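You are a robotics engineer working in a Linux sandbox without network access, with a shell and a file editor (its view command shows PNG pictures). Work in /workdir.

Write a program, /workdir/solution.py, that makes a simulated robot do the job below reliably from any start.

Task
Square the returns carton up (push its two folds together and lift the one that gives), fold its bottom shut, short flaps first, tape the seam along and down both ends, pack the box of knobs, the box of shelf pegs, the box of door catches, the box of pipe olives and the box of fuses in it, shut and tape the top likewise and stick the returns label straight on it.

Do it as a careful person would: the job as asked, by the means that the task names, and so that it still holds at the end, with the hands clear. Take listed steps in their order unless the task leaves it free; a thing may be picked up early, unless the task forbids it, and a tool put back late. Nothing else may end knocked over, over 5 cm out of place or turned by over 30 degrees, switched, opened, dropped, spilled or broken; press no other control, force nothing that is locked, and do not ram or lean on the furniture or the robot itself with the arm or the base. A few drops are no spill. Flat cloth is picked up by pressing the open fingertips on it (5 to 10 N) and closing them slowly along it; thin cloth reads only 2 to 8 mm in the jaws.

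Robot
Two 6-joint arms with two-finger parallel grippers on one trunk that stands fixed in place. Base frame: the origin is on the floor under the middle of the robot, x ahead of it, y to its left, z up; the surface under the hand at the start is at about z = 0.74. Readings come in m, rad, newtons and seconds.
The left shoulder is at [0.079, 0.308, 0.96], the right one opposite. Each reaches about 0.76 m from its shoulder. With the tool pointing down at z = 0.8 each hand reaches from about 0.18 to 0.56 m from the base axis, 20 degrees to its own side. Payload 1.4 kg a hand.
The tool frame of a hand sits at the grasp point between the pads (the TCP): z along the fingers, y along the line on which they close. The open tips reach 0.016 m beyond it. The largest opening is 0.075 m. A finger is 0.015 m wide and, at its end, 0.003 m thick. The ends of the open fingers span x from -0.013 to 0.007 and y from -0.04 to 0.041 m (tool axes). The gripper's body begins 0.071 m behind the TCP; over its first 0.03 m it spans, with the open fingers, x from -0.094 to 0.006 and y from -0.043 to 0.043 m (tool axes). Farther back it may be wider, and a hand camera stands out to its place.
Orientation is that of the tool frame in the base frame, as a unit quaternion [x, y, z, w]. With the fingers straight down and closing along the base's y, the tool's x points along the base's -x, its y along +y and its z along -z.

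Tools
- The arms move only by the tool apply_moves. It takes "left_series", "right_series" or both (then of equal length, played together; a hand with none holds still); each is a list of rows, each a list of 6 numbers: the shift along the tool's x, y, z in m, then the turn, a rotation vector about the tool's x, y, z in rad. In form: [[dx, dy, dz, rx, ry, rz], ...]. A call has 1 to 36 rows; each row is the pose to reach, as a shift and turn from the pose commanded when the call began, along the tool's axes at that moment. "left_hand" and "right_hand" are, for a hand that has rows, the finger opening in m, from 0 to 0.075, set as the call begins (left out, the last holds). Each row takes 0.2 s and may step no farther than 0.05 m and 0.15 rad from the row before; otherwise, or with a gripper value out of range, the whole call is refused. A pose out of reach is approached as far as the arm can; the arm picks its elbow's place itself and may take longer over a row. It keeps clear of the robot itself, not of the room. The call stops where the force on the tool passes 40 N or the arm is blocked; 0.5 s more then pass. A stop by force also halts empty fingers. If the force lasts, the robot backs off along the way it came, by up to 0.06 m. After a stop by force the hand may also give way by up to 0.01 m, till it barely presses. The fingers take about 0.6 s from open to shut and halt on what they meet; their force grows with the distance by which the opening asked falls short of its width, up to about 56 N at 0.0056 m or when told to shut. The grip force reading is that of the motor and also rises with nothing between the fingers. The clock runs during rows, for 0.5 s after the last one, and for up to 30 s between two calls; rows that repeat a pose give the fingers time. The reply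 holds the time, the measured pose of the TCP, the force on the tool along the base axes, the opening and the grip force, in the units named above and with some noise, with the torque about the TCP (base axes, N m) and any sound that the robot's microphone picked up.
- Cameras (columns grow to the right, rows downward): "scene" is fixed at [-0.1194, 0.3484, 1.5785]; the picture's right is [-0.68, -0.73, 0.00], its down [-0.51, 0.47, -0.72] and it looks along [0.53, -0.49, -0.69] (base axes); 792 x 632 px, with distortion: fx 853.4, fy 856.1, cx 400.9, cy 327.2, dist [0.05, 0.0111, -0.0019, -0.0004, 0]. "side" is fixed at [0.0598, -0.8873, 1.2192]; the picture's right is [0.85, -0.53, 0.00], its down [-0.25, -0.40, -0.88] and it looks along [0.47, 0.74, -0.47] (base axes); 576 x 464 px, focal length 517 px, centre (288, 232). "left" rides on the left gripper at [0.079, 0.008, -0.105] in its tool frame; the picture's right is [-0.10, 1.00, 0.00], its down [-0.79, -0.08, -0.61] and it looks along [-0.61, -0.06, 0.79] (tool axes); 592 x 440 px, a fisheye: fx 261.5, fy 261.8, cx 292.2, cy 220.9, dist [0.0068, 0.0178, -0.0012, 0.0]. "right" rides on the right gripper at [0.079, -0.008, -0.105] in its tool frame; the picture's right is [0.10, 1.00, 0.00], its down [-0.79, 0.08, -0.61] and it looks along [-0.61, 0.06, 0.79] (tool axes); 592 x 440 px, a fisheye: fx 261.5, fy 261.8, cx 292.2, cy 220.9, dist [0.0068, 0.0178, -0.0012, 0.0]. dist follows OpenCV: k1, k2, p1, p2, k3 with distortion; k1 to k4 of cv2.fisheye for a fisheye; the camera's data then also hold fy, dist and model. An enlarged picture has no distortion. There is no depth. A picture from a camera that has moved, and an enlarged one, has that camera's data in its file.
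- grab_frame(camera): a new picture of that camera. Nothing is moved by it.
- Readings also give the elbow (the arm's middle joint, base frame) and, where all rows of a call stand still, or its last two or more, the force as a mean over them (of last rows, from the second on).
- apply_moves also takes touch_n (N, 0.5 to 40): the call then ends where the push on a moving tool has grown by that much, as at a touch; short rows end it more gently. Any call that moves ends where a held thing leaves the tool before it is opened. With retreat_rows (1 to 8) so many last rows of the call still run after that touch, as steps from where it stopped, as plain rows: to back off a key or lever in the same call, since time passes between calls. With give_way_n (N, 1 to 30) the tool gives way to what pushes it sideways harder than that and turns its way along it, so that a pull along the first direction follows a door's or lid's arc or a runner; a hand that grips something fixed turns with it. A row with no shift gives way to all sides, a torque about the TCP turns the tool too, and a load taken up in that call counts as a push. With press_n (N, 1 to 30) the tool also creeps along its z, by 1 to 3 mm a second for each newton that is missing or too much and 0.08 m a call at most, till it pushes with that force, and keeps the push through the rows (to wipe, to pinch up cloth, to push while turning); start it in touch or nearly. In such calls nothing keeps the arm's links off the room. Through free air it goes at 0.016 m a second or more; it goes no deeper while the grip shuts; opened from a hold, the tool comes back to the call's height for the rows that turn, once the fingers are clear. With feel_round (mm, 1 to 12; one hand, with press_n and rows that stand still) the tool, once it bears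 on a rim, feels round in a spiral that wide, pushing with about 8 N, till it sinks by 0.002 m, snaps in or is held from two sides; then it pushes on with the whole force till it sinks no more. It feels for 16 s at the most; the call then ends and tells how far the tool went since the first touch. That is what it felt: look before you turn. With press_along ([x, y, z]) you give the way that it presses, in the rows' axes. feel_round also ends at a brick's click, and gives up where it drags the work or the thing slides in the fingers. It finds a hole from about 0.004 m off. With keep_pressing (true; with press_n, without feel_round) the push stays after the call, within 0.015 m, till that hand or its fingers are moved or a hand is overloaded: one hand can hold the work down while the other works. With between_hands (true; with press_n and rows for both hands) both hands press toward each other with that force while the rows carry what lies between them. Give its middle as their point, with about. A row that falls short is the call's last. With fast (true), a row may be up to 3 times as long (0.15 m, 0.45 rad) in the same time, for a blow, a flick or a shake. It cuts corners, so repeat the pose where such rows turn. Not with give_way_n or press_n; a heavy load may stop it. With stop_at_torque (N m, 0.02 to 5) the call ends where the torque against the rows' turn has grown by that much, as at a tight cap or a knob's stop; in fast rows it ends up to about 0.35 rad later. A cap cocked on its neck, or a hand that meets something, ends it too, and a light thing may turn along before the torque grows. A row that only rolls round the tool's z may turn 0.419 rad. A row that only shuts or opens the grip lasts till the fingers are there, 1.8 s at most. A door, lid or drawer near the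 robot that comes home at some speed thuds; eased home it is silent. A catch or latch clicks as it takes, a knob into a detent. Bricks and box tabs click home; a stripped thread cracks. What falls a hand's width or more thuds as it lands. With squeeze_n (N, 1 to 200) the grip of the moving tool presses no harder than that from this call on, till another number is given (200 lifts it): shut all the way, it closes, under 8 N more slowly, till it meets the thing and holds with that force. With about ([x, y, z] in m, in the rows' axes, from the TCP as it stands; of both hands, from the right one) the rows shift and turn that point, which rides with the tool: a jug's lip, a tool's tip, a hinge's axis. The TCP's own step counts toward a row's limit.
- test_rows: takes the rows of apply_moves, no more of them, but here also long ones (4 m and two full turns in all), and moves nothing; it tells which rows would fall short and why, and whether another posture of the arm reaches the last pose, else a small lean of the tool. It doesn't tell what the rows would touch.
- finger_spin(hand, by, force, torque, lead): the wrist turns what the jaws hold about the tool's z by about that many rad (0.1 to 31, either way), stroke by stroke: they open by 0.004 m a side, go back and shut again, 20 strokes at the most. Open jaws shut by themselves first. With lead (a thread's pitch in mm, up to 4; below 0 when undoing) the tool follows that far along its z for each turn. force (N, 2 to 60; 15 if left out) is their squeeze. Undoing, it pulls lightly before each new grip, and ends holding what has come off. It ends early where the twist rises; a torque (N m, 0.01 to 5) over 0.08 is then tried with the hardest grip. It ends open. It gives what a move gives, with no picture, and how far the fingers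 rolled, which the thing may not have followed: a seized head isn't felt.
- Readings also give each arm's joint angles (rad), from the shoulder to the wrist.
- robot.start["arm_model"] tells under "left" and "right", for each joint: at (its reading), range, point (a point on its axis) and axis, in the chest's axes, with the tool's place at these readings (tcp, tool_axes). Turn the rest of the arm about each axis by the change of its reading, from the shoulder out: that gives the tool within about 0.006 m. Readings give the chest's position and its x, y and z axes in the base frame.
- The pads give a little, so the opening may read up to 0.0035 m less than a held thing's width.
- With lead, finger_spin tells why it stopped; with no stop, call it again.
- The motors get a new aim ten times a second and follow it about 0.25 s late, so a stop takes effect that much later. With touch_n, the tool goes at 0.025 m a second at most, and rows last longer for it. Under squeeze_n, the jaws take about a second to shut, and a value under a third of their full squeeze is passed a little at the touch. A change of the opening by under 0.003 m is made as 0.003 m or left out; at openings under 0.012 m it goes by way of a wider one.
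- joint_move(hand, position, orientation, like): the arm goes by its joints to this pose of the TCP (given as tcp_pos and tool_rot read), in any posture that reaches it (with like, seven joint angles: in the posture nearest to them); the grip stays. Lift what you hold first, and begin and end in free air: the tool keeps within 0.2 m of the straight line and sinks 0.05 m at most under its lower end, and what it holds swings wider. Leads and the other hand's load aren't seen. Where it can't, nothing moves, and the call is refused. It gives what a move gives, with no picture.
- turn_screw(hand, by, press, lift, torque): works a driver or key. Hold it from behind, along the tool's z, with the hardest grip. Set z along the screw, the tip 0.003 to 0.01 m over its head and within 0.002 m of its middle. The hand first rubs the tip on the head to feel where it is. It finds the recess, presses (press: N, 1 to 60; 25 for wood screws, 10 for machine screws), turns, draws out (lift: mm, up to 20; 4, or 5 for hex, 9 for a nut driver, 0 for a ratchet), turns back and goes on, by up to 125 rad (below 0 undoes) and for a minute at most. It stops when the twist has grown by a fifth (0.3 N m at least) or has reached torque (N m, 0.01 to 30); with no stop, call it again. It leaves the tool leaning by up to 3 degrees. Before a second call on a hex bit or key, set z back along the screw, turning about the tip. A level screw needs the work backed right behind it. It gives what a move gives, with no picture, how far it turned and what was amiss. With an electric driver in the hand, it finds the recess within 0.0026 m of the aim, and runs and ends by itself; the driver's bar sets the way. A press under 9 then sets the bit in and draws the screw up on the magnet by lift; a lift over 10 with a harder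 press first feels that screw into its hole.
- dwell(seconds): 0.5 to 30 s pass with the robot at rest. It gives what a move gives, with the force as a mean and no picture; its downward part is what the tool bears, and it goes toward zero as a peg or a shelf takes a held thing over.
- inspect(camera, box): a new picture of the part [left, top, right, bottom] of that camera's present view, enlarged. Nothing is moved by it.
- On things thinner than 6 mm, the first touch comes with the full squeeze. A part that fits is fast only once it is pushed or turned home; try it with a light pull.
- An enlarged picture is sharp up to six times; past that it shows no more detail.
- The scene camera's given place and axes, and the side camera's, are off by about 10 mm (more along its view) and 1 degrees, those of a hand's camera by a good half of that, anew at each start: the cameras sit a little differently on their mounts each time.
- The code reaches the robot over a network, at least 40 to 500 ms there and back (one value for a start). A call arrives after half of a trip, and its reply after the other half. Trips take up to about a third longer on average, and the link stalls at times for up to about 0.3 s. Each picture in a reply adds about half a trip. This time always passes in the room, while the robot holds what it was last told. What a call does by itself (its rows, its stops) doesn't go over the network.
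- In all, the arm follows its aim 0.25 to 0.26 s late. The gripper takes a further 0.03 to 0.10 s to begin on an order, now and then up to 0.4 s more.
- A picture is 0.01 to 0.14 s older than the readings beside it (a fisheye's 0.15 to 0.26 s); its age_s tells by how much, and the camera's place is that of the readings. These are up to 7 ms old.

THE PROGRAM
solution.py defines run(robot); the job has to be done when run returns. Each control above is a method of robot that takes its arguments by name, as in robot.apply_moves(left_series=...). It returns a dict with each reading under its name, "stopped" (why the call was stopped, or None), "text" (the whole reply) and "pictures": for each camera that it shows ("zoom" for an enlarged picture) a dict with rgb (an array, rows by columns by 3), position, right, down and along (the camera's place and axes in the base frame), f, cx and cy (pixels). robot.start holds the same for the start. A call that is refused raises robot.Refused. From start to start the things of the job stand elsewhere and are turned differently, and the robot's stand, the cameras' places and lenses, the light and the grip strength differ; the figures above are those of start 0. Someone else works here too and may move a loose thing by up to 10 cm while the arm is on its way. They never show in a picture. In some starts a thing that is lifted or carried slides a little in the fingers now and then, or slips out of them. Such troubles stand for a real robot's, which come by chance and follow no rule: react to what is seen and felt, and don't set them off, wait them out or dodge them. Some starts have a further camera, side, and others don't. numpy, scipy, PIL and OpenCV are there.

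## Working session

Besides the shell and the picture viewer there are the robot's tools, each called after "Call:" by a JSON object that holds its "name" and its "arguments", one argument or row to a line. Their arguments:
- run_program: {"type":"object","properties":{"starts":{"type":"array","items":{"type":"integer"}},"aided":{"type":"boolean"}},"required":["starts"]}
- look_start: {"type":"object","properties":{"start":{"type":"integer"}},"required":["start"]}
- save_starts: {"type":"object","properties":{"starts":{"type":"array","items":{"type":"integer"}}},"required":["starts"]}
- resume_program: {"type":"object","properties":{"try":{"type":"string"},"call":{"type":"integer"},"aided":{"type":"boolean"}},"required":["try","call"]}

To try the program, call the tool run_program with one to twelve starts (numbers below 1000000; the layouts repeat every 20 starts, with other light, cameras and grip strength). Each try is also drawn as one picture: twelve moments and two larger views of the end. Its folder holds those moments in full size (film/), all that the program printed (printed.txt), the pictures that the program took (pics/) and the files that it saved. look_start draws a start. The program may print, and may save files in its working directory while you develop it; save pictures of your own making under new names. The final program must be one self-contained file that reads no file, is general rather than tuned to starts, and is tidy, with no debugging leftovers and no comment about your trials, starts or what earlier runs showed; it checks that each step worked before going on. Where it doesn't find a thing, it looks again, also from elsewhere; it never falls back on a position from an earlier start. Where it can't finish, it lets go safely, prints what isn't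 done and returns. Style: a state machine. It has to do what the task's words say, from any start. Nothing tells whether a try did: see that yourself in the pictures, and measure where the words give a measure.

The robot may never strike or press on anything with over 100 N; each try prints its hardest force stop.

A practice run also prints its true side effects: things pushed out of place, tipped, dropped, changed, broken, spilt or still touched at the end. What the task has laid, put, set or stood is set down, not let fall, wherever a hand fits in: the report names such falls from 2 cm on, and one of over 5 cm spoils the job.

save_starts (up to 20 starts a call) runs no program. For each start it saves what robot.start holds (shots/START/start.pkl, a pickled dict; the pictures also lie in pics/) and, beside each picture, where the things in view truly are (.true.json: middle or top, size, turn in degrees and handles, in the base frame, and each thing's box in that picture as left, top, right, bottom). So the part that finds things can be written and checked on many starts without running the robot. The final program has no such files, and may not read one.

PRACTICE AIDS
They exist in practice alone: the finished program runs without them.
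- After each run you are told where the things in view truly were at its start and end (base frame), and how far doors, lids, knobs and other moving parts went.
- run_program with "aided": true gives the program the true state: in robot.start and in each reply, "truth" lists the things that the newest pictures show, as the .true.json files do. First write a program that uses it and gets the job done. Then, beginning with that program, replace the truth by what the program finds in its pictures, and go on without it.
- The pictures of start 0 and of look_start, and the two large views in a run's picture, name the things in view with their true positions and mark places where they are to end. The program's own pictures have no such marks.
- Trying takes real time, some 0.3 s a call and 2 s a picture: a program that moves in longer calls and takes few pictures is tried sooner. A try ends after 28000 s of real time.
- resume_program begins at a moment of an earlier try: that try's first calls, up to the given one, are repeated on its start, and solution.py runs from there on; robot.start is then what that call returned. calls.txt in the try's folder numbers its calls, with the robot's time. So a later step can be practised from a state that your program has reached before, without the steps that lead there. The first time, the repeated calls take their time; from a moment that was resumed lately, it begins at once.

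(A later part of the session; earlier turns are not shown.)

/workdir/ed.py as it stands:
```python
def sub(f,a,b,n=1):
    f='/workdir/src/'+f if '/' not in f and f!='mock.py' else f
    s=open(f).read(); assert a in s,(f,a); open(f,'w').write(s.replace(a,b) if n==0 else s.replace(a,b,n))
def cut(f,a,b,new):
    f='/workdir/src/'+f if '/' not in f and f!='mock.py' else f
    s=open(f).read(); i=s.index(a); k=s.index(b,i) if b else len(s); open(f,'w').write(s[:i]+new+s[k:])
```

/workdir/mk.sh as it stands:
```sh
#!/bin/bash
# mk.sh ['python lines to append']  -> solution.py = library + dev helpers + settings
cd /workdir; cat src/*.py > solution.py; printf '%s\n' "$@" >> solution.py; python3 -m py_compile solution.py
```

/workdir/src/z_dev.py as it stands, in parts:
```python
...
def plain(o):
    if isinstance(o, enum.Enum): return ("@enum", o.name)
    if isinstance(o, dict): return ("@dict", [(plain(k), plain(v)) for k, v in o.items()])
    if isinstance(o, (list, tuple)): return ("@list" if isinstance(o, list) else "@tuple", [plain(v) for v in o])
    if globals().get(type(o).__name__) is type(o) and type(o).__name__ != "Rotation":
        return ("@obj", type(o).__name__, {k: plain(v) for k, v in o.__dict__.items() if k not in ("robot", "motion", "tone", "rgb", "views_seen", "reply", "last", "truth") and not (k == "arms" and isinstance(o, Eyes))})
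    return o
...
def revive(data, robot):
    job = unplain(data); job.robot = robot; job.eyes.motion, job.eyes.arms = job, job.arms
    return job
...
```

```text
    if self.checkpoint(): return  # DEV
       ~~~~~~~~~~~~~~~^^
  File "solution.py", line 3364, in checkpoint
    with open(f"cp_{self.calls():04d}_{self.state.name}.pkl", "wb") as f: pickle.dump({"t": t, "call": self.calls(), "job": plain(self)}, f)
                                                                          ~~~~~~~~~~~^^^^^^^^^^^^^^^^^^^^^^^^^^^^^^^^^^^^^^^^^^^^^^^^^^^^^^^
_pickle.PicklingError: Can't pickle <class '<run_path>.Trouble'>: import of module '<run_path>' failed

start 193: the program crashed; ended at 0 s after 0 calls; force stops 0; side effects: none; picture: runs/064_start193/film.png
truly, at the start (base frame, m): returns carton middle [0.362, -0.171, 0.742], turned -79.0 degrees; box of knobs middle [0.525, 0.057, 0.758], turned -89.0 degrees; returns carton inside top [0.318, -0.18, 0.828], turned -79.0 degrees; box of shelf pegs middle [0.335, 0.051, 0.755], turned 55.0 degrees; box of door catches middle [0.417, 0.268, 0.757], turned 106.0 degrees; box of pipe olives middle [0.443, 0.054, 0.756], turned -95.0 degrees; box of fuses middle [0.616, 0.065, 0.754], turned -147.0 degrees; returns label middle [0.536, 0.209, 0.815], turned -112.0 degrees; returns carton left bottom flap middle [0.267, -0.154, 0.749], turned to 0.0 degrees (shut 90.0, open 0.0); returns carton front bottom flap middle [0.27, -0.189, 0.742], turned to 0.0 degrees (shut 90.0, open 0.0); returns carton left wall middle [0.355, -0.136, 0.749], turned to 2.0 degrees (shut 90.0, open 0.0); returns carton left top flap middle [0.443, -0.118, 0.749], turned to 0.0 degrees (shut 90.0, open 0.0);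 returns carton back bottom flap middle [0.304, -0.356, 0.752], turned to 0.0 degrees (shut 90.0, open 0.0); returns carton front top flap middle [0.454, -0.152, 0.742], turned to 0.0 degrees (shut 90.0, open 0.0); returns carton back wall middle [0.396, -0.337, 0.752], turned to 178.0 degrees (shut 90.0, open 0.0); returns carton right bottom flap middle [0.314, -0.389, 0.745], turned to -0.0 degrees (shut 90.0, open 0.0)
truly, at the end (base frame, m): returns carton middle [0.362, -0.171, 0.742], turned -79.0 degrees; box of knobs middle [0.525, 0.057, 0.758], turned -89.0 degrees; returns carton inside top [0.318, -0.18, 0.828], turned -79.0 degrees; box of shelf pegs middle [0.335, 0.051, 0.755], turned 55.0 degrees; box of door catches middle [0.417, 0.268, 0.757], turned 106.0 degrees; box of pipe olives middle [0.443, 0.054, 0.756], turned -95.0 degrees; box of fuses middle [0.616, 0.065, 0.754], turned -147.0 degrees; returns label middle [0.536, 0.209, 0.815], turned -112.0 degrees; returns carton left bottom flap middle [0.267, -0.154, 0.749], turned to 0.0 degrees (shut 90.0, open 0.0); returns carton front bottom flap middle [0.27, -0.189, 0.742], turned to 0.0 degrees (shut 90.0, open 0.0); returns carton left wall middle [0.355, -0.136, 0.749], turned to 2.0 degrees (shut 90.0, open 0.0); returns carton left top flap middle [0.443, -0.118, 0.749], turned to 0.0 degrees (shut 90.0, open 0.0); returns carton back bottom flap middle [0.304, -0.356, 0.752], turned to 0.0 degrees (shut 90.0, open 0.0); returns carton front top flap middle [0.454, -0.152, 0.742], turned to 0.0 degrees (shut 90.0, open 0.0); returns carton back wall middle [0.396, -0.337, 0.752], turned to 178.0 degrees (shut 90.0, open 0.0); returns carton right bottom flap middle [0.314, -0.389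, 0.745], turned to -0.0 degrees (shut 90.0, open 0.0)
truly, parts that move: returns carton left bottom flap turns from 90 (shut) to 0 (open) degrees: 0 at the start, 0 to 0 on the way, 0 at the end; returns carton front bottom flap turns from 90 (shut) to 0 (open) degrees: 0 at the start, 0 to 0 on the way, 0 at the end; returns carton left wall turns from 90 (shut) to 0 (open) degrees: 2 at the start, 2 to 2 on the way, 2 at the end; returns carton left top flap turns from 90 (shut) to 0 (open) degrees: 0 at the start, 0 to 0 on the way, 0 at the end; returns carton back bottom flap turns from 90 (shut) to 0 (open) degrees: 0 at the start, 0 to 0 on the way, 0 at the end; returns carton front top flap turns from 90 (shut) to 0 (open) degrees: 0 at the start, 0 to 0 on the way, 0 at the end; returns carton back wall turns from 90 (shut) to 0 (open) degrees: 178 at the start, 178 to 178 on the way, 178 at the end; returns carton right bottom flap turns from 90 (shut) to 0 (open) degrees: -0 at the start, -0 to -0 on the way, -0 at the end
Traceback (most recent call last):
  File "solution.py", line 3389, in run
    try: (EXPERIMENT or Job.run)(job)
         ~~~~~~~~~~~~~~~~~~~~~~~^^^^^
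  File "solution.py", line 3222, in run
    if self.checkpoint(): return  # DEV
       ~~~~~~~~~~~~~~~^^
  File "solution.py", line 3364, in checkpoint
    with open(f"cp_{self.calls():04d}_{self.state.name}.pkl", "wb") as f: pickle.dump({"t": t, "call": self.calls(), "job": plain(self)}, f)
                                                                          ~~~~~~~~~~~^^^^^^^^^^^^^^^^^^^^^^^^^^^^^^^^^^^^^^^^^^^^^^^^^^^^^^^
_pickle.PicklingError: Can't pickle <class '<run_path>.Trouble'>: import of module '<run_path>' failed

start 202: the program crashed; ended at 0 s after 0 calls; force stops 0; side effects: none; picture: runs/064_start202/film.png
truly, at the start (base frame, m): returns carton middle [0.492, -0.187, 0.742], turned -71.0 degrees; box of knobs middle [0.366, -0.014, 0.758], turned 0.0 degrees; returns carton inside top [0.45, -0.201, 0.828], turned -71.0 degrees; box of shelf pegs middle [0.457, 0.068, 0.755], turned -19.0 degrees; box of door catches middle [0.416, 0.155, 0.757], turned 171.0 degrees; box of pipe olives middle [0.362, 0.07, 0.756], turned -69.0 degrees; box of fuses middle [0.649, -0.008, 0.754], turned 135.0 degrees; returns label middle [0.606, 0.123, 0.815], turned -64.0 degrees; returns carton left bottom flap middle [0.396, -0.182, 0.749], turned to 0.0 degrees (shut 90.0, open 0.0); returns carton front bottom flap middle [0.403, -0.217, 0.742], turned to 0.0 degrees (shut 90.0, open 0.0); returns carton left wall middle [0.481, -0.153, 0.749], turned to 2.0 degrees (shut 90.0, open 0.0); returns carton back bottom flap middle [0.457, -0.378, 0.752], turned to 0.0 degrees (shut 90.0, open 0.0); returns carton left top flap middle [0.566, -0.125, 0.749], turned to 0.0 degrees (shut 90.0, open 0.0); returns carton front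 top flap middle [0.581, -0.157, 0.742], turned to 0.0 degrees (shut 90.0, open 0.0); returns carton back wall middle [0.546, -0.348, 0.752], turned to 178.0 degrees (shut 90.0, open 0.0); returns carton right bottom flap middle [0.472, -0.41, 0.745], turned to -0.0 degrees (shut 90.0, open 0.0)
truly, at the end (base frame, m): returns carton middle [0.492, -0.187, 0.742], turned -71.0 degrees; box of knobs middle [0.366, -0.014, 0.758], turned 0.0 degrees; returns carton inside top [0.45, -0.201, 0.828], turned -71.0 degrees; box of shelf pegs middle [0.457, 0.068, 0.755], turned -19.0 degrees; box of door catches middle [0.416, 0.155, 0.757], turned 171.0 degrees; box of pipe olives middle [0.362, 0.07, 0.756], turned -69.0 degrees; box of fuses middle [0.649, -0.008, 0.754], turned 135.0 degrees; returns label middle [0.606, 0.123, 0.815], turned -64.0 degrees; returns carton left bottom flap middle [0.396, -0.182, 0.749], turned to 0.0 degrees (shut 90.0, open 0.0); returns carton front bottom flap middle [0.403, -0.217, 0.742], turned to 0.0 degrees (shut 90.0, open 0.0); returns carton left wall middle [0.481, -0.153, 0.749], turned to 2.0 degrees (shut 90.0, open 0.0); returns carton back bottom flap middle [0.457, -0.378, 0.752], turned to 0.0 degrees (shut 90.0, open 0.0); returns carton left top flap middle [0.566, -0.125, 0.749], turned to 0.0 degrees (shut 90.0, open 0.0); returns carton front top flap middle [0.581, -0.157, 0.742], turned to 0.0 degrees (shut 90.0, open 0.0); returns carton back wall middle [0.546, -0.348, 0.752], turned to 178.0 degrees (shut 90.0, open 0.0); returns carton right bottom flap middle [0.472, -0.41, 0.745], turned to -0.0 degrees (shut 90.0, open 0.0)
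truly, parts that move: returns carton left bottom flap turns from 90 (shut) to 0 (open) degrees: 0 at the start, 0 to 0 on the way, 0 at the end; returns carton front bottom flap turns from 90 (shut) to 0 (open) degrees: 0 at the start, 0 to 0 on the way, 0 at the end; returns carton left wall turns from 90 (shut) to 0 (open) degrees: 2 at the start, 2 to 2 on the way, 2 at the end; returns carton back bottom flap turns from 90 (shut) to 0 (open) degrees: 0 at the start, 0 to 0 on the way, 0 at the end; returns carton left top flap turns from 90 (shut) to 0 (open) degrees: 0 at the start, 0 to 0 on the way, 0 at the end; returns carton front top flap turns from 90 (shut) to 0 (open) degrees: 0 at the start, 0 to 0 on the way, 0 at the end; returns carton back wall turns from 90 (shut) to 0 (open) degrees: 178 at the start, 178 to 178 on the way, 178 at the end; returns carton right bottom flap turns from 90 (shut) to 0 (open) degrees: -0 at the start, -0 to -0 on the way, -0 at the end
Traceback (most recent call last):
  File "solution.py", line 3389, in run
    try: (EXPERIMENT or Job.run)(job)
         ~~~~~~~~~~~~~~~~~~~~~~~^^^^^
  File "solution.py", line 3222, in run
    if self.checkpoint(): return  # DEV
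       ~~~~~~~~~~~~~~~^^
  File "solution.py", line 3364, in checkpoint
    with open(f"cp_{self.calls():04d}_{self.state.name}.pkl", "wb") as f: pickle.dump({"t": t, "call": self.calls(), "job": plain(self)}, f)
                                                                          ~~~~~~~~~~~^^^^^^^^^^^^^^^^^^^^^^^^^^^^^^^^^^^^^^^^^^^^^^^^^^^^^^^
_pickle.PicklingError: Can't pickle <class '<run_path>.Trouble'>: import of module '<run_path>' failed
```

```bash
cd /workdir && cat > tmp/ed3.py <<'EOF'
from ed import *
sub('z_dev.py','("robot", "motion",','("robot", "mishaps", "motion",')
sub('z_dev.py','job.robot = robot;','job.robot = robot; job.mishaps = Trouble, robot.Refused, ValueError, LookupError;')
EOF
./py tmp/ed3.py && cat > smoke.py <<'EOF'
"""loads solution.py the way the runner does and runs it till the first robot call"""
import runpy,sys,os
sys.path.insert(0,'/workdir');import devlib as D
class Stop(BaseException): pass
class R:
    class Refused(Exception): pass
    start=D.start(5)
    def __getattr__(s,k):
        if k in('apply_moves','grab_frame','inspect','dwell','joint_move'): raise Stop(k)
        raise AttributeError(k)
os.makedirs('/workdir/tmp/smoke',exist_ok=True);os.chdir('/workdir/tmp/smoke')
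try: runpy.run_path('/workdir/solution.py')['run'](R())
except Stop as e: print('smoke ok, reached',e)
EOF
rm -rf bak/src_064 runs/064_*; cp -r src bak/src_065; ./mk.sh "TRIES=4" && ./py smoke.py
```

```text
smoke ok, reached grab_frame
```

Call:
{"name": "run_program", "arguments": {
  "starts": [195,216,197,219,181,206,189,212,187,200,193,202],
  "aided": true
}}

```text
start 195: the program ran to its end; ended at 999 s after 648 calls; force stops 0; side effects: none; picture: runs/065_start195/film.png
truly, at the start (base frame, m): returns carton middle [0.379, -0.229, 0.742], turned -85.0 degrees; box of knobs middle [0.343, -0.007, 0.758], turned 2.0 degrees; returns carton inside top [0.334, -0.233, 0.828], turned -85.0 degrees; box of shelf pegs middle [0.32, 0.079, 0.755], turned 111.0 degrees; box of door catches middle [0.38, 0.232, 0.757], turned -67.0 degrees; box of pipe olives middle [0.452, 0.06, 0.756], turned 81.0 degrees; box of fuses middle [0.468, -0.03, 0.754], turned 16.0 degrees; returns label middle [0.546, 0.141, 0.815], turned -88.0 degrees; returns carton left bottom flap middle [0.286, -0.202, 0.749], turned to 0.0 degrees (shut 90.0, open 0.0); returns carton front bottom flap middle [0.285, -0.238, 0.742], turned to 0.0 degrees (shut 90.0, open 0.0); returns carton left wall middle [0.375, -0.194, 0.749], turned to 2.0 degrees (shut 90.0, open 0.0); returns carton back bottom flap middle [0.301, -0.407, 0.752], turned to 0.0 degrees (shut 90.0, open 0.0); returns carton back wall middle [0.395, -0.398, 0.752], turned to 178.0 degrees (shut 90.0, open 0.0); returns carton left top flap middle [0.465, -0.185, 0.749], turned to 0.0 degrees (shut 90.0, open 0.0); returns carton front top flap middle [0.472, -0.22, 0.742], turned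 to 0.0 degrees (shut 90.0, open 0.0); returns carton right bottom flap middle [0.309, -0.441, 0.745], turned to -0.0 degrees (shut 90.0, open 0.0)
truly, at the end (base frame, m): returns carton middle [0.526, -0.093, 0.792], turned -51.0 degrees; box of knobs middle [0.493, -0.114, 0.765], turned 129.0 degrees; returns carton inside top [0.458, -0.147, 0.748], turned -51.0 degrees; box of shelf pegs middle [0.455, -0.153, 0.758], turned -51.0 degrees; box of door catches middle [0.419, -0.188, 0.764], turned -49.0 degrees; box of pipe olives middle [0.489, -0.121, 0.799], turned -50.0 degrees; box of fuses middle [0.424, -0.177, 0.795], turned 130.0 degrees; returns label middle [0.492, -0.121, 0.845], turned -141.0 degrees; returns carton back top flap middle [0.426, -0.177, 0.843], turned to 90.2 degrees (shut 90.0, open 0.0); returns carton right top flap middle [0.508, -0.21, 0.839], turned to 90.7 degrees (shut 90.0, open 0.0); returns carton front top flap middle [0.492, -0.12, 0.843], turned to 90.3 degrees (shut 90.0, open 0.0); returns carton left top flap middle [0.41, -0.087, 0.839], turned to 90.0 degrees (shut 90.0, open 0.0); returns carton back wall middle [0.393, -0.204, 0.792], turned to 91.0 degrees (shut 90.0, open 0.0); returns carton right wall middle [0.536, -0.243, 0.792], turned to 89.0 degrees (shut 90.0, open 0.0); returns carton back bottom flap middle [0.426, -0.177, 0.742], turned to 90.0 degrees (shut 90.0, open 0.0); returns carton left wall middle [0.382, -0.054, 0.792], turned to 89.0 degrees (shut 90.0, open 0.0)
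truly, parts that move: returns carton left bottom flap turns from 90 (shut) to 0 (open) degrees: 0 at the start, -0.6 to 147.6 on the way, 89.7 at the end; returns carton front bottom flap turns from 90 (shut) to 0 (open) degrees: 0 at the start, -6.2 to 90.3 on the way, 90 at the end; returns carton left wall turns from 90 (shut) to 0 (open) degrees: 2 at the start, 2 to 135 on the way, 89 at the end; returns carton back bottom flap turns from 90 (shut) to 0 (open) degrees: 0 at the start, -4.5 to 90.3 on the way, 90 at the end; returns carton back wall turns from 90 (shut) to 0 (open) degrees: 178 at the start, 45 to 178 on the way, 91 at the end; returns carton left top flap turns from 90 (shut) to 0 (open) degrees: 0 at the start, -0.2 to 144.2 on the way, 90 at the end; returns carton front top flap turns from 90 (shut) to 0 (open) degrees: 0 at the start, -0.6 to 90.3 on the way, 90.3 at the end; returns carton right bottom flap turns from 90 (shut) to 0 (open) degrees: -0 at the start, -0.3 to 151.6 on the way, 89.7 at the end
The carton is packed, taped and labelled.

start 216: the program ran to its end; ended at 1121 s after 770 calls; force stops 0; side effects: none; picture: runs/065_start216/film.png
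truly, at the start (base frame, m): returns carton middle [0.515, -0.216, 0.742], turned -103.0 degrees; box of knobs middle [0.422, 0.018, 0.758], turned -36.0 degrees; returns carton inside top [0.472, -0.206, 0.828], turned -103.0 degrees; box of shelf pegs middle [0.294, 0.18, 0.755], turned 54.0 degrees; box of door catches middle [0.384, 0.164, 0.757], turned 68.0 degrees; box of pipe olives middle [0.327, 0.005, 0.756], turned 114.0 degrees; box of fuses middle [0.588, -0.029, 0.754], turned -154.0 degrees; returns label middle [0.578, 0.118, 0.815], turned -76.0 degrees; returns carton front bottom flap middle [0.424, -0.195, 0.742], turned to 0.0 degrees (shut 90.0, open 0.0); returns carton left bottom flap middle [0.436, -0.161, 0.749], turned to 0.0 degrees (shut 90.0, open 0.0); returns carton back bottom flap middle [0.386, -0.36, 0.752], turned to 0.0 degrees (shut 90.0, open 0.0); returns carton right bottom flap middle [0.381, -0.395, 0.745], turned to -0.0 degrees (shut 90.0, open 0.0); returns carton left wall middle [0.523, -0.182, 0.749], turned to 2.0 degrees (shut 90.0, open 0.0); returns carton back wall middle [0.477, -0.381, 0.752], turned to 178.0 degrees (shut 90.0, open 0.0); returns carton right wall middle [0.469, -0.416, 0.745], turned to 2.0 degrees (shut 90.0, open 0.0); returns carton left top flap middle [0.611, -0.202, 0.749], turned to 0.0 degrees (shut 90.0, open 0.0)
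truly, at the end (base frame, m): returns carton middle [0.537, -0.097, 0.792], turned -48.0 degrees; box of knobs middle [0.506, -0.123, 0.765], turned -48.0 degrees; returns carton inside top [0.473, -0.154, 0.748], turned -48.0 degrees; box of shelf pegs middle [0.474, -0.156, 0.76], turned -46.0 degrees; box of door catches middle [0.431, -0.19, 0.764], turned 132.0 degrees; box of pipe olives middle [0.504, -0.128, 0.799], turned 134.0 degrees; box of fuses middle [0.438, -0.184, 0.795], turned -47.0 degrees; returns label middle [0.508, -0.124, 0.845], turned -138.0 degrees; returns carton back top flap middle [0.44, -0.184, 0.843], turned to 90.4 degrees (shut 90.0, open 0.0); returns carton front top flap middle [0.505, -0.125, 0.843], turned to 90.4 degrees (shut 90.0, open 0.0); returns carton right top flap middle [0.525, -0.213, 0.836], turned to 94.5 degrees (shut 90.0, open 0.0); returns carton left top flap middle [0.42, -0.096, 0.838], turned to 92.1 degrees (shut 90.0, open 0.0); returns carton back wall middle [0.408, -0.213, 0.792], turned to 90.2 degrees (shut 90.0, open 0.0); returns carton right wall middle [0.554, -0.245, 0.792], turned to 89.8 degrees (shut 90.0, open 0.0); returns carton left wall middle [0.392, -0.064, 0.792], turned to 89.8 degrees (shut 90.0, open 0.0); returns carton back bottom flap middle [0.44, -0.184, 0.742], turned to 90.0 degrees (shut 90.0, open 0.0)
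truly, parts that move: returns carton front bottom flap turns from 90 (shut) to 0 (open) degrees: 0 at the start, -6.5 to 90.3 on the way, 90 at the end; returns carton left bottom flap turns from 90 (shut) to 0 (open) degrees: 0 at the start, -0.4 to 149.9 on the way, 89.7 at the end; returns carton back bottom flap turns from 90 (shut) to 0 (open) degrees: 0 at the start, -6.6 to 90.3 on the way, 90 at the end; returns carton right bottom flap turns from 90 (shut) to 0 (open) degrees: -0 at the start, -0.3 to 148.9 on the way, 89.7 at the end; returns carton left wall turns from 90 (shut) to 0 (open) degrees: 2 at the start, 2 to 134.2 on the way, 89.8 at the end; returns carton back wall turns from 90 (shut) to 0 (open) degrees: 178 at the start, 45.8 to 178 on the way, 90.2 at the end; returns carton right wall turns from 90 (shut) to 0 (open) degrees: 2 at the start, 2 to 134.2 on the way, 89.8 at the end; returns carton left top flap turns from 90 (shut) to 0 (open) degrees: 0 at the start, 0 to 142.8 on the way, 92.1 at the end
While trying to fold the top's short flaps: stopped in row 2 (left hand): the arm was blocked (hand on something outside).
The carton is packed, taped and labelled.

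start 197: the program ran to its end; ended at 741 s after 432 calls; force stops 0; side effects: none; picture: runs/065_start197/film.png
truly, at the start (base frame, m): returns carton middle [0.447, -0.21, 0.742], turned -112.0 degrees; box of knobs middle [0.358, -0.005, 0.758], turned 20.0 degrees; returns carton inside top [0.405, -0.193, 0.828], turned -112.0 degrees; box of shelf pegs middle [0.379, 0.255, 0.755], turned 99.0 degrees; box of door catches middle [0.392, 0.149, 0.757], turned 47.0 degrees; box of pipe olives middle [0.539, 0.011, 0.756], turned -6.0 degrees; box of fuses middle [0.666, 0.023, 0.754], turned -21.0 degrees; returns label middle [0.53, 0.148, 0.815], turned -66.0 degrees; returns carton left bottom flap middle [0.377, -0.144, 0.749], turned to 0.0 degrees (shut 90.0, open 0.0); returns carton front bottom flap middle [0.36, -0.175, 0.742], turned to 0.0 degrees (shut 90.0, open 0.0); returns carton left wall middle [0.46, -0.178, 0.749], turned to 2.0 degrees (shut 90.0, open 0.0); returns carton back bottom flap middle [0.295, -0.332, 0.752], turned to 0.0 degrees (shut 90.0, open 0.0); returns carton right bottom flap middle [0.285, -0.366, 0.745], turned to -0.0 degrees (shut 90.0, open 0.0); returns carton back wall middle [0.382, -0.367, 0.752], turned to 178.0 degrees (shut 90.0, open 0.0); returns carton left top flap middle [0.543, -0.212, 0.749], turned to 0.0 degrees (shut 90.0, open 0.0); returns carton right wall middle [0.368, -0.4, 0.745], turned to 2.0 degrees (shut 90.0, open 0.0)
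truly, at the end (base frame, m): returns carton middle [0.54, -0.098, 0.792], turned -56.0 degrees; box of knobs middle [0.516, -0.116, 0.765], turned -57.0 degrees; returns carton inside top [0.468, -0.146, 0.748], turned -56.0 degrees; box of shelf pegs middle [0.472, -0.152, 0.761], turned 125.0 degrees; box of door catches middle [0.425, -0.179, 0.764], turned 123.0 degrees; box of pipe olives middle [0.539, 0.011, 0.756], turned -6.0 degrees; box of fuses middle [0.277, 0.098, 0.754], turned -98.0 degrees; returns label middle [0.53, 0.148, 0.815], turned -66.0 degrees; returns carton left top flap middle [0.401, -0.046, 0.882], turned to 0.6 degrees (shut 90.0, open 0.0); returns carton left wall middle [0.401, -0.046, 0.792], turned to 89.1 degrees (shut 90.0, open 0.0); returns carton back top flap middle [0.397, -0.197, 0.886], turned to -0.5 degrees (shut 90.0, open 0.0); returns carton front top flap middle [0.54, -0.098, 0.886], turned to 0.2 degrees (shut 90.0, open 0.0); returns carton left bottom flap middle [0.426, -0.082, 0.746], turned to 89.9 degrees (shut 90.0, open 0.0); returns carton back wall middle [0.398, -0.197, 0.792], turned to 90.9 degrees (shut 90.0, open 0.0); returns carton back bottom flap middle [0.433, -0.173, 0.742], turned to 90.2 degrees (shut 90.0, open 0.0); returns carton front bottom flap middle [0.504, -0.122, 0.742], turned to 90.2 degrees (shut 90.0, open 0.0)
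truly, parts that move: returns carton left bottom flap turns from 90 (shut) to 0 (open) degrees: 0 at the start, -0.1 to 147.8 on the way, 89.9 at the end; returns carton front bottom flap turns from 90 (shut) to 0 (open) degrees: 0 at the start, -4.1 to 90.3 on the way, 90.2 at the end; returns carton left wall turns from 90 (shut) to 0 (open) degrees: 2 at the start, 2 to 135 on the way, 89.1 at the end; returns carton back bottom flap turns from 90 (shut) to 0 (open) degrees: 0 at the start, -3.2 to 90.3 on the way, 90.2 at the end; returns carton right bottom flap turns from 90 (shut) to 0 (open) degrees: -0 at the start, -1.1 to 150.7 on the way, 89.9 at the end; returns carton back wall turns from 90 (shut) to 0 (open) degrees: 178 at the start, 45 to 178 on the way, 90.9 at the end; returns carton left top flap turns from 90 (shut) to 0 (open) degrees: 0 at the start, 0 to 0.6 on the way, 0.6 at the end; returns carton right wall turns from 90 (shut) to 0 (open) degrees: 2 at the start, 2 to 135 on the way, 89.1 at the end
While trying to pack the boxes: the arms can't reach the pipe olives.
While trying to pack the boxes: the arms can't reach the pipe olives.
While trying to pack the boxes: the arms can't reach the pipe olives.
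While trying to pack the boxes: the arms can't reach the pipe olives.
Not done: pack the boxes; fold the top's short flaps; fold the top's long flaps; tape the top; put the tape gun back; peel the label off; lay it on the carton; press it on.

start 219: the program ran to its end; ended at 1367 s after 829 calls; force stops 0; side effects: none; picture: runs/065_start219/film.png
truly, at the start (base frame, m): returns carton middle [0.519, -0.197, 0.742], turned -108.0 degrees; box of knobs middle [0.544, -0.003, 0.758], turned -155.0 degrees; returns carton inside top [0.477, -0.183, 0.828], turned -108.0 degrees; box of shelf pegs middle [0.347, 0.222, 0.755], turned -9.0 degrees; box of door catches middle [0.342, -0.003, 0.757], turned 87.0 degrees; box of pipe olives middle [0.671, -0.034, 0.756], turned -147.0 degrees; box of fuses middle [0.458, 0.146, 0.754], turned 73.0 degrees; returns label middle [0.61, 0.13, 0.815], turned -66.0 degrees; returns carton front bottom flap middle [0.43, -0.169, 0.742], turned to 0.0 degrees (shut 90.0, open 0.0); returns carton back bottom flap middle [0.379, -0.331, 0.752], turned to 0.0 degrees (shut 90.0, open 0.0); returns carton left bottom flap middle [0.444, -0.136, 0.749], turned to 0.0 degrees (shut 90.0, open 0.0); returns carton right bottom flap middle [0.372, -0.365, 0.745], turned to -0.0 degrees (shut 90.0, open 0.0); returns carton back wall middle [0.468, -0.359, 0.752], turned to 178.0 degrees (shut 90.0, open 0.0); returns carton left wall middle [0.53, -0.163, 0.749], turned to 2.0 degrees (shut 90.0, open 0.0); returns carton right wall middle [0.458, -0.393, 0.745], turned to 2.0 degrees (shut 90.0, open 0.0); returns carton left top flap middle [0.616, -0.19, 0.749], turned to 0.0 degrees (shut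 90.0, open 0.0)
truly, at the end (base frame, m): returns carton middle [0.528, -0.097, 0.792], turned -51.0 degrees; box of knobs middle [0.503, -0.118, 0.765], turned 131.0 degrees; returns carton inside top [0.461, -0.152, 0.748], turned -51.0 degrees; box of shelf pegs middle [0.464, -0.154, 0.76], turned -52.0 degrees; box of door catches middle [0.42, -0.187, 0.764], turned -50.0 degrees; box of pipe olives middle [0.493, -0.121, 0.799], turned 130.0 degrees; returns label middle [0.498, -0.119, 0.846], turned -141.0 degrees; returns carton back top flap middle [0.428, -0.18, 0.843], turned to 90.2 degrees (shut 90.0, open 0.0); returns carton right top flap middle [0.511, -0.213, 0.839], turned to 90.0 degrees (shut 90.0, open 0.0); returns carton front top flap middle [0.495, -0.124, 0.843], turned to 90.3 degrees (shut 90.0, open 0.0); returns carton back wall middle [0.395, -0.208, 0.792], turned to 90.4 degrees (shut 90.0, open 0.0); returns carton left top flap middle [0.412, -0.091, 0.839], turned to 90.0 degrees (shut 90.0, open 0.0); returns carton right wall middle [0.539, -0.246, 0.792], turned to 89.6 degrees (shut 90.0, open 0.0); returns carton back bottom flap middle [0.428, -0.18, 0.742], turned to 90.0 degrees (shut 90.0, open 0.0); returns carton left wall middle [0.384, -0.058, 0.792], turned to 89.6 degrees (shut 90.0, open 0.0); returns carton right bottom flap middle [0.511, -0.213, 0.745], turned to 89.7 degrees (shut 90.0, open 0.0)
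truly, parts that move: returns carton front bottom flap turns from 90 (shut) to 0 (open) degrees: 0 at the start, -4.9 to 90.3 on the way, 90 at the end; returns carton back bottom flap turns from 90 (shut) to 0 (open) degrees: 0 at the start, -4.3 to 90.3 on the way, 90 at the end; returns carton left bottom flap turns from 90 (shut) to 0 (open) degrees: 0 at the start, -0.3 to 147 on the way, 89.7 at the end; returns carton right bottom flap turns from 90 (shut) to 0 (open) degrees: -0 at the start, -0.7 to 150.9 on the way, 89.7 at the end; returns carton back wall turns from 90 (shut) to 0 (open) degrees: 178 at the start, 45 to 178 on the way, 90.4 at the end; returns carton left wall turns from 90 (shut) to 0 (open) degrees: 2 at the start, 2 to 135 on the way, 89.6 at the end; returns carton right wall turns from 90 (shut) to 0 (open) degrees: 2 at the start, 2 to 135 on the way, 89.6 at the end; returns carton left top flap turns from 90 (shut) to 0 (open) degrees: 0 at the start, -0.6 to 148.9 on the way, 90 at the end
While trying to fold the bottom's long flaps: stopped in row 4 (left hand): the arm was blocked (hand on something outside).
While trying to tape the top: stopped in row 4 (left hand): the arm was blocked (hand on something outside).
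The carton is packed, taped and labelled.

start 181: the program ran to its end; ended at 1362 s after 965 calls; force stops 0; side effects: none; picture: runs/065_start181/film.png
truly, at the start (base frame, m): returns carton middle [0.477, -0.344, 0.742], turned -82.0 degrees; box of knobs middle [0.54, -0.133, 0.758], turned 134.0 degrees; returns carton inside top [0.433, -0.35, 0.828], turned -82.0 degrees; box of shelf pegs middle [0.439, 0.0, 0.755], turned -163.0 degrees; box of door catches middle [0.485, 0.133, 0.757], turned -170.0 degrees; box of pipe olives middle [0.576, -0.022, 0.756], turned -120.0 degrees; box of fuses middle [0.682, -0.095, 0.754], turned -15.0 degrees; returns label middle [0.672, 0.044, 0.815], turned -76.0 degrees; returns carton left bottom flap middle [0.383, -0.321, 0.749], turned to 0.0 degrees (shut 90.0, open 0.0); returns carton front bottom flap middle [0.384, -0.357, 0.742], turned to 0.0 degrees (shut 90.0, open 0.0); returns carton left wall middle [0.472, -0.309, 0.749], turned to 2.0 degrees (shut 90.0, open 0.0); returns carton left top flap middle [0.561, -0.297, 0.749], turned to 0.0 degrees (shut 90.0, open 0.0); returns carton back bottom flap middle [0.407, -0.525, 0.752], turned to 0.0 degrees (shut 90.0, open 0.0); returns carton front top flap middle [0.57, -0.331, 0.742], turned to 0.0 degrees (shut 90.0, open 0.0); returns carton back wall middle [0.5, -0.512, 0.752], turned to 178.0 degrees (shut 90.0, open 0.0); returns carton right bottom flap middle [0.415, -0.559, 0.745], turned to -0.0 degrees (shut 90.0, open 0.0)
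truly, at the end (base frame, m): returns carton middle [0.535, -0.081, 0.792], turned -47.0 degrees; box of knobs middle [0.516, -0.111, 0.764], turned 132.0 degrees; returns carton inside top [0.471, -0.141, 0.748], turned -47.0 degrees; box of shelf pegs middle [0.471, -0.146, 0.76], turned -47.0 degrees; box of door catches middle [0.431, -0.178, 0.764], turned 129.0 degrees; box of pipe olives middle [0.503, -0.111, 0.797], turned -47.0 degrees; box of fuses middle [0.439, -0.175, 0.795], turned -48.0 degrees; returns label middle [0.508, -0.109, 0.845], turned -137.0 degrees; returns carton back top flap middle [0.444, -0.175, 0.843], turned to 90.2 degrees (shut 90.0, open 0.0); returns carton right top flap middle [0.526, -0.202, 0.838], turned to 91.2 degrees (shut 90.0, open 0.0); returns carton front top flap middle [0.503, -0.111, 0.843], turned to 90.3 degrees (shut 90.0, open 0.0); returns carton left top flap middle [0.421, -0.084, 0.837], turned to 92.9 degrees (shut 90.0, open 0.0); returns carton back wall middle [0.412, -0.204, 0.792], turned to 92.3 degrees (shut 90.0, open 0.0); returns carton left wall middle [0.39, -0.054, 0.792], turned to 87.7 degrees (shut 90.0, open 0.0); returns carton right wall middle [0.556, -0.232, 0.792], turned to 87.7 degrees (shut 90.0, open 0.0); returns carton back bottom flap middle [0.444, -0.175, 0.742], turned to 90.0 degrees (shut 90.0, open 0.0)
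truly, parts that move: returns carton left bottom flap turns from 90 (shut) to 0 (open) degrees: 0 at the start, 0 to 153.5 on the way, 89.7 at the end; returns carton front bottom flap turns from 90 (shut) to 0 (open) degrees: 0 at the start, -4.2 to 90.3 on the way, 90 at the end; returns carton left wall turns from 90 (shut) to 0 (open) degrees: 2 at the start, 2 to 135 on the way, 87.7 at the end; returns carton left top flap turns from 90 (shut) to 0 (open) degrees: 0 at the start, 0 to 153.9 on the way, 92.9 at the end; returns carton back bottom flap turns from 90 (shut) to 0 (open) degrees: 0 at the start, -2.6 to 90.4 on the way, 90 at the end; returns carton front top flap turns from 90 (shut) to 0 (open) degrees: 0 at the start, -1.5 to 90.4 on the way, 90.3 at the end; returns carton back wall turns from 90 (shut) to 0 (open) degrees: 178 at the start, 45 to 178 on the way, 92.3 at the end; returns carton right bottom flap turns from 90 (shut) to 0 (open) degrees: -0 at the start, -0 to 161.9 on the way, 89.7 at the end
While trying to tape the bottom: left hand out of reach, approached as far as the arm can.
While trying to tape the bottom: stopped in row 5 (right hand): the held thing left the tool.
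The carton is packed, taped and labelled.

start 206: the program ran to its end; ended at 964 s after 689 calls; force stops 1, the hardest at 40 N; side effects: rt carton back top is still touched; picture: runs/065_start206/film.png
truly, at the start (base frame, m): returns carton middle [0.461, -0.215, 0.742], turned -65.0 degrees; box of knobs middle [0.468, 0.015, 0.758], turned 83.0 degrees; returns carton inside top [0.421, -0.234, 0.828], turned -65.0 degrees; box of shelf pegs middle [0.454, 0.145, 0.755], turned 133.0 degrees; box of door catches middle [0.374, 0.012, 0.757], turned -123.0 degrees; box of pipe olives middle [0.744, -0.113, 0.756], turned 114.0 degrees; box of fuses middle [0.617, -0.077, 0.754], turned -147.0 degrees; returns label middle [0.597, 0.097, 0.815], turned -79.0 degrees; returns carton left bottom flap middle [0.365, -0.221, 0.749], turned to 0.0 degrees (shut 90.0, open 0.0); returns carton front bottom flap middle [0.376, -0.255, 0.742], turned to 0.0 degrees (shut 90.0, open 0.0); returns carton left wall middle [0.446, -0.183, 0.749], turned to 2.0 degrees (shut 90.0, open 0.0); returns carton left top flap middle [0.527, -0.144, 0.749], turned to 0.0 degrees (shut 90.0, open 0.0); returns carton front top flap middle [0.546, -0.174, 0.742], turned to 0.0 degrees (shut 90.0, open 0.0); returns carton back bottom flap middle [0.449, -0.408, 0.752], turned to 0.0 degrees (shut 90.0, open 0.0); returns carton back wall middle [0.534, -0.368, 0.752], turned to 178.0 degrees (shut 90.0, open 0.0); returns carton right bottom flap middle [0.468, -0.438, 0.745], turned to -0.0 degrees (shut 90.0, open 0.0)
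truly, at the end (base frame, m): returns carton middle [0.532, -0.072, 0.792], turned -99.0 degrees; returns carton inside top [0.446, -0.059, 0.748], turned -99.0 degrees; box of door catches middle [0.365, 0.126, 0.757], turned -132.0 degrees; box of pipe olives middle [0.383, -0.605, 0.756], turned 28.0 degrees; box of fuses middle [0.358, 0.201, 0.754], turned -94.0 degrees; returns label middle [0.597, 0.097, 0.815], turned -79.0 degrees; returns carton back top flap middle [0.378, -0.054, 0.882], turned to 25.6 degrees (shut 90.0, open 0.0); returns carton back wall middle [0.359, -0.051, 0.792], turned to 92.2 degrees (shut 90.0, open 0.0); returns carton left top flap middle [0.465, 0.059, 0.882], turned to -0.4 degrees (shut 90.0, open 0.0); returns carton left wall middle [0.465, 0.059, 0.792], turned to 87.8 degrees (shut 90.0, open 0.0); returns carton left bottom flap middle [0.46, 0.016, 0.746], turned to 89.9 degrees (shut 90.0, open 0.0); returns carton right top flap middle [0.427, -0.181, 0.882], turned to 1.3 degrees (shut 90.0, open 0.0); returns carton right wall middle [0.426, -0.182, 0.792], turned to 87.8 degrees (shut 90.0, open 0.0); returns carton front top flap middle [0.532, -0.072, 0.886], turned to 0.3 degrees (shut 90.0, open 0.0); label feeder middle [0.623, 0.102, 0.777], turned -79.0 degrees
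truly, parts that move: returns carton left bottom flap turns from 90 (shut) to 0 (open) degrees: 0 at the start, 0 to 147.3 on the way, 89.9 at the end; returns carton front bottom flap turns from 90 (shut) to 0 (open) degrees: 0 at the start, -11.2 to 90.3 on the way, 90.2 at the end; returns carton left wall turns from 90 (shut) to 0 (open) degrees: 2 at the start, 2 to 123.9 on the way, 87.8 at the end; returns carton left top flap turns from 90 (shut) to 0 (open) degrees: 0 at the start, -0.4 to 14.8 on the way, -0.4 at the end; returns carton front top flap turns from 90 (shut) to 0 (open) degrees: 0 at the start, -0.4 to 2.6 on the way, 0.3 at the end; returns carton back bottom flap turns from 90 (shut) to 0 (open) degrees: 0 at the start, -28.9 to 90.3 on the way, 90.2 at the end; returns carton back wall turns from 90 (shut) to 0 (open) degrees: 178 at the start, 56.1 to 178 on the way, 92.2 at the end; returns carton right bottom flap turns from 90 (shut) to 0 (open) degrees: -0 at the start, -0.7 to 150.6 on the way, 89.9 at the end
While trying to square the carton up: stopped in row 9 (right hand): the force on the tool passed its limit at 40 N (the readings are from after the stop).
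While trying to stand it on end: the carton has moved.
While trying to fold the bottom's short flaps: right hand out of reach, approached as far as the arm can.
While backing off: left hand out of reach, approached as far as the arm can.
While trying to fold the bottom's short flaps: left hand out of reach, approached as far as the arm can.
While backing off: left hand out of reach, approached as far as the arm can.
While trying to pack the boxes: the right hand doesn't get down round the shelf pegs.
While trying to pack the boxes: the door catches can't be found.
While trying to pack the boxes: the door catches isn't where it was thought to be.
While trying to pack the boxes: right hand out of reach, approached as far as the arm can.
Not done: pack the boxes; fold the top's short flaps; fold the top's long flaps; tape the top; put the tape gun back; peel the label off; lay it on the carton; press it on.

start 189: the program ran to its end; ended at 1215 s after 754 calls; force stops 0; side effects: none; picture: runs/065_start189/film.png
truly, at the start (base frame, m): returns carton middle [0.443, -0.173, 0.742], turned -94.0 degrees; box of knobs middle [0.452, 0.019, 0.758], turned 102.0 degrees; returns carton inside top [0.398, -0.17, 0.828], turned -94.0 degrees; box of shelf pegs middle [0.37, 0.151, 0.755], turned 1.0 degrees; box of door catches middle [0.395, 0.24, 0.757], turned 126.0 degrees; box of pipe olives middle [0.707, -0.035, 0.756], turned 94.0 degrees; box of fuses middle [0.623, 0.043, 0.754], turned -170.0 degrees; returns label middle [0.567, 0.215, 0.815], turned -95.0 degrees; returns carton front bottom flap middle [0.349, -0.166, 0.742], turned to 0.0 degrees (shut 90.0, open 0.0); returns carton left bottom flap middle [0.356, -0.132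, 0.749], turned to 0.0 degrees (shut 90.0, open 0.0); returns carton left wall middle [0.445, -0.138, 0.749], turned to 2.0 degrees (shut 90.0, open 0.0); returns carton back bottom flap middle [0.337, -0.336, 0.752], turned to 0.0 degrees (shut 90.0, open 0.0); returns carton back wall middle [0.431, -0.343, 0.752], turned to 178.0 degrees (shut 90.0, open 0.0); returns carton right bottom flap middle [0.338, -0.371, 0.745], turned to -0.0 degrees (shut 90.0, open 0.0); returns carton right wall middle [0.428, -0.378, 0.745], turned to 2.0 degrees (shut 90.0, open 0.0); returns carton left top flap middle [0.535, -0.145, 0.749], turned to 0.0 degrees (shut 90.0, open 0.0)
truly, at the end (base frame, m): returns carton middle [0.529, -0.099, 0.792], turned -51.0 degrees; box of knobs middle [0.498, -0.123, 0.765], turned -51.0 degrees; returns carton inside top [0.462, -0.153, 0.748], turned -51.0 degrees; box of shelf pegs middle [0.464, -0.153, 0.76], turned 129.0 degrees; box of door catches middle [0.42, -0.188, 0.764], turned -50.0 degrees; box of pipe olives middle [0.496, -0.129, 0.799], turned -51.0 degrees; box of fuses middle [0.425, -0.183, 0.795], turned 129.0 degrees; returns label middle [0.494, -0.126, 0.845], turned -141.0 degrees; returns carton back top flap middle [0.429, -0.183, 0.843], turned to 90.2 degrees (shut 90.0, open 0.0); returns carton right top flap middle [0.511, -0.216, 0.839], turned to 90.0 degrees (shut 90.0, open 0.0); returns carton back wall middle [0.395, -0.21, 0.792], turned to 90.8 degrees (shut 90.0, open 0.0); returns carton front top flap middle [0.495, -0.126, 0.843], turned to 90.3 degrees (shut 90.0, open 0.0); returns carton left top flap middle [0.413, -0.093, 0.839], turned to 90.0 degrees (shut 90.0, open 0.0); returns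 carton right wall middle [0.539, -0.249, 0.792], turned to 89.2 degrees (shut 90.0, open 0.0); returns carton back bottom flap middle [0.429, -0.183, 0.742], turned to 90.0 degrees (shut 90.0, open 0.0); returns carton right bottom flap middle [0.511, -0.216, 0.745], turned to 89.7 degrees (shut 90.0, open 0.0)
truly, parts that move: returns carton front bottom flap turns from 90 (shut) to 0 (open) degrees: 0 at the start, -4.6 to 90.4 on the way, 90 at the end; returns carton left bottom flap turns from 90 (shut) to 0 (open) degrees: 0 at the start, 0 to 154 on the way, 89.7 at the end; returns carton left wall turns from 90 (shut) to 0 (open) degrees: 2 at the start, 2 to 135 on the way, 89.2 at the end; returns carton back bottom flap turns from 90 (shut) to 0 (open) degrees: 0 at the start, -5.6 to 90.3 on the way, 90 at the end; returns carton back wall turns from 90 (shut) to 0 (open) degrees: 178 at the start, 45 to 178 on the way, 90.8 at the end; returns carton right bottom flap turns from 90 (shut) to 0 (open) degrees: -0 at the start, -0.4 to 143.5 on the way, 89.7 at the end; returns carton right wall turns from 90 (shut) to 0 (open) degrees: 2 at the start, 2 to 135 on the way, 89.2 at the end; returns carton left top flap turns from 90 (shut) to 0 (open) degrees: 0 at the start, -0.3 to 146.8 on the way, 90 at the end
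The carton is packed, taped and labelled.

start 212: the program ran to its end; ended at 1250 s after 966 calls; force stops 0; side effects: none; picture: runs/065_start212/film.png
truly, at the start (base frame, m): returns carton middle [0.483, -0.29, 0.742], turned -94.0 degrees; box of knobs middle [0.518, -0.107, 0.758], turned 167.0 degrees; returns carton inside top [0.438, -0.287, 0.828], turned -94.0 degrees; box of shelf pegs middle [0.391, 0.078, 0.755], turned 121.0 degrees; box of door catches middle [0.533, -0.006, 0.757], turned -25.0 degrees; box of pipe olives middle [0.422, -0.017, 0.756], turned -57.0 degrees; box of fuses middle [0.711, -0.164, 0.754], turned -100.0 degrees; returns label middle [0.658, 0.033, 0.815], turned -68.0 degrees; returns carton left bottom flap middle [0.395, -0.249, 0.749], turned to 0.0 degrees (shut 90.0, open 0.0); returns carton front bottom flap middle [0.389, -0.284, 0.742], turned to 0.0 degrees (shut 90.0, open 0.0); returns carton left wall middle [0.485, -0.255, 0.749], turned to 2.0 degrees (shut 90.0, open 0.0); returns carton back bottom flap middle [0.378, -0.453, 0.752], turned to 0.0 degrees (shut 90.0, open 0.0); returns carton right bottom flap middle [0.379, -0.489, 0.745], turned to -0.0 degrees (shut 90.0, open 0.0); returns carton back wall middle [0.472, -0.459, 0.752], turned to 178.0 degrees (shut 90.0, open 0.0); returns carton left top flap middle [0.575, -0.261, 0.749], turned to 0.0 degrees (shut 90.0, open 0.0); returns carton front top flap middle [0.576, -0.296, 0.742], turned to 0.0 degrees (shut 90.0, open 0.0)
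truly, at the end (base frame, m): returns carton middle [0.522, -0.095, 0.792], turned -50.0 degrees; box of shelf pegs middle [0.459, -0.15, 0.758], turned 131.0 degrees; box of fuses middle [0.421, -0.181, 0.795], turned 130.0 degrees; returns label middle [0.489, -0.12, 0.845], turned -144.0 degrees; returns carton back top flap middle [0.426, -0.182, 0.843], turned to 90.2 degrees (shut 90.0, open 0.0); returns carton right top flap middle [0.506, -0.214, 0.839], turned to 90.0 degrees (shut 90.0, open 0.0); returns carton front top flap middle [0.489, -0.122, 0.843], turned to 90.3 degrees (shut 90.0, open 0.0); returns carton left top flap middle [0.408, -0.091, 0.839], turned to 90.0 degrees (shut 90.0, open 0.0); returns carton back wall middle [0.392, -0.21, 0.792], turned to 92.0 degrees (shut 90.0, open 0.0); returns carton right wall middle [0.535, -0.246, 0.792], turned to 88.0 degrees (shut 90.0, open 0.0); returns carton back bottom flap middle [0.426, -0.182, 0.742], turned to 90.0 degrees (shut 90.0, open 0.0); returns carton left wall middle [0.38, -0.059, 0.792], turned to 88.0 degrees (shut 90.0, open 0.0); label feeder middle [0.682, 0.043, 0.777], turned -68.0 degrees
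truly, parts that move: returns carton left bottom flap turns from 90 (shut) to 0 (open) degrees: 0 at the start, 0 to 153.1 on the way, 89.7 at the end; returns carton front bottom flap turns from 90 (shut) to 0 (open) degrees: 0 at the start, -5.8 to 90.3 on the way, 90 at the end; returns carton left wall turns from 90 (shut) to 0 (open) degrees: 2 at the start, 2 to 135 on the way, 88 at the end; returns carton back bottom flap turns from 90 (shut) to 0 (open) degrees: 0 at the start, -8 to 90.3 on the way, 90 at the end; returns carton right bottom flap turns from 90 (shut) to 0 (open) degrees: -0 at the start, -0.2 to 148.1 on the way, 89.7 at the end; returns carton back wall turns from 90 (shut) to 0 (open) degrees: 178 at the start, 45 to 178 on the way, 92 at the end; returns carton left top flap turns from 90 (shut) to 0 (open) degrees: 0 at the start, -2.2 to 151.2 on the way, 90 at the end; returns carton front top flap turns from 90 (shut) to 0 (open) degrees: 0 at the start, -1.6 to 90.3 on the way, 90.3 at the end
While trying to fold the bottom's long flaps: stopped in row 2 (left hand): the arm was blocked (hand on something outside).
While trying to turn the carton over: the carton isn't seen.
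While trying to fold the top's short flaps: stopped in row 3 (left hand): the arm was blocked (hand on something outside).
While trying to tape the top: the gun has slipped in the hand.
The carton is packed, taped and labelled.

start 187: the program ran to its end; ended at 1396 s after 927 calls; force stops 0; side effects: none; picture: runs/065_start187/film.png
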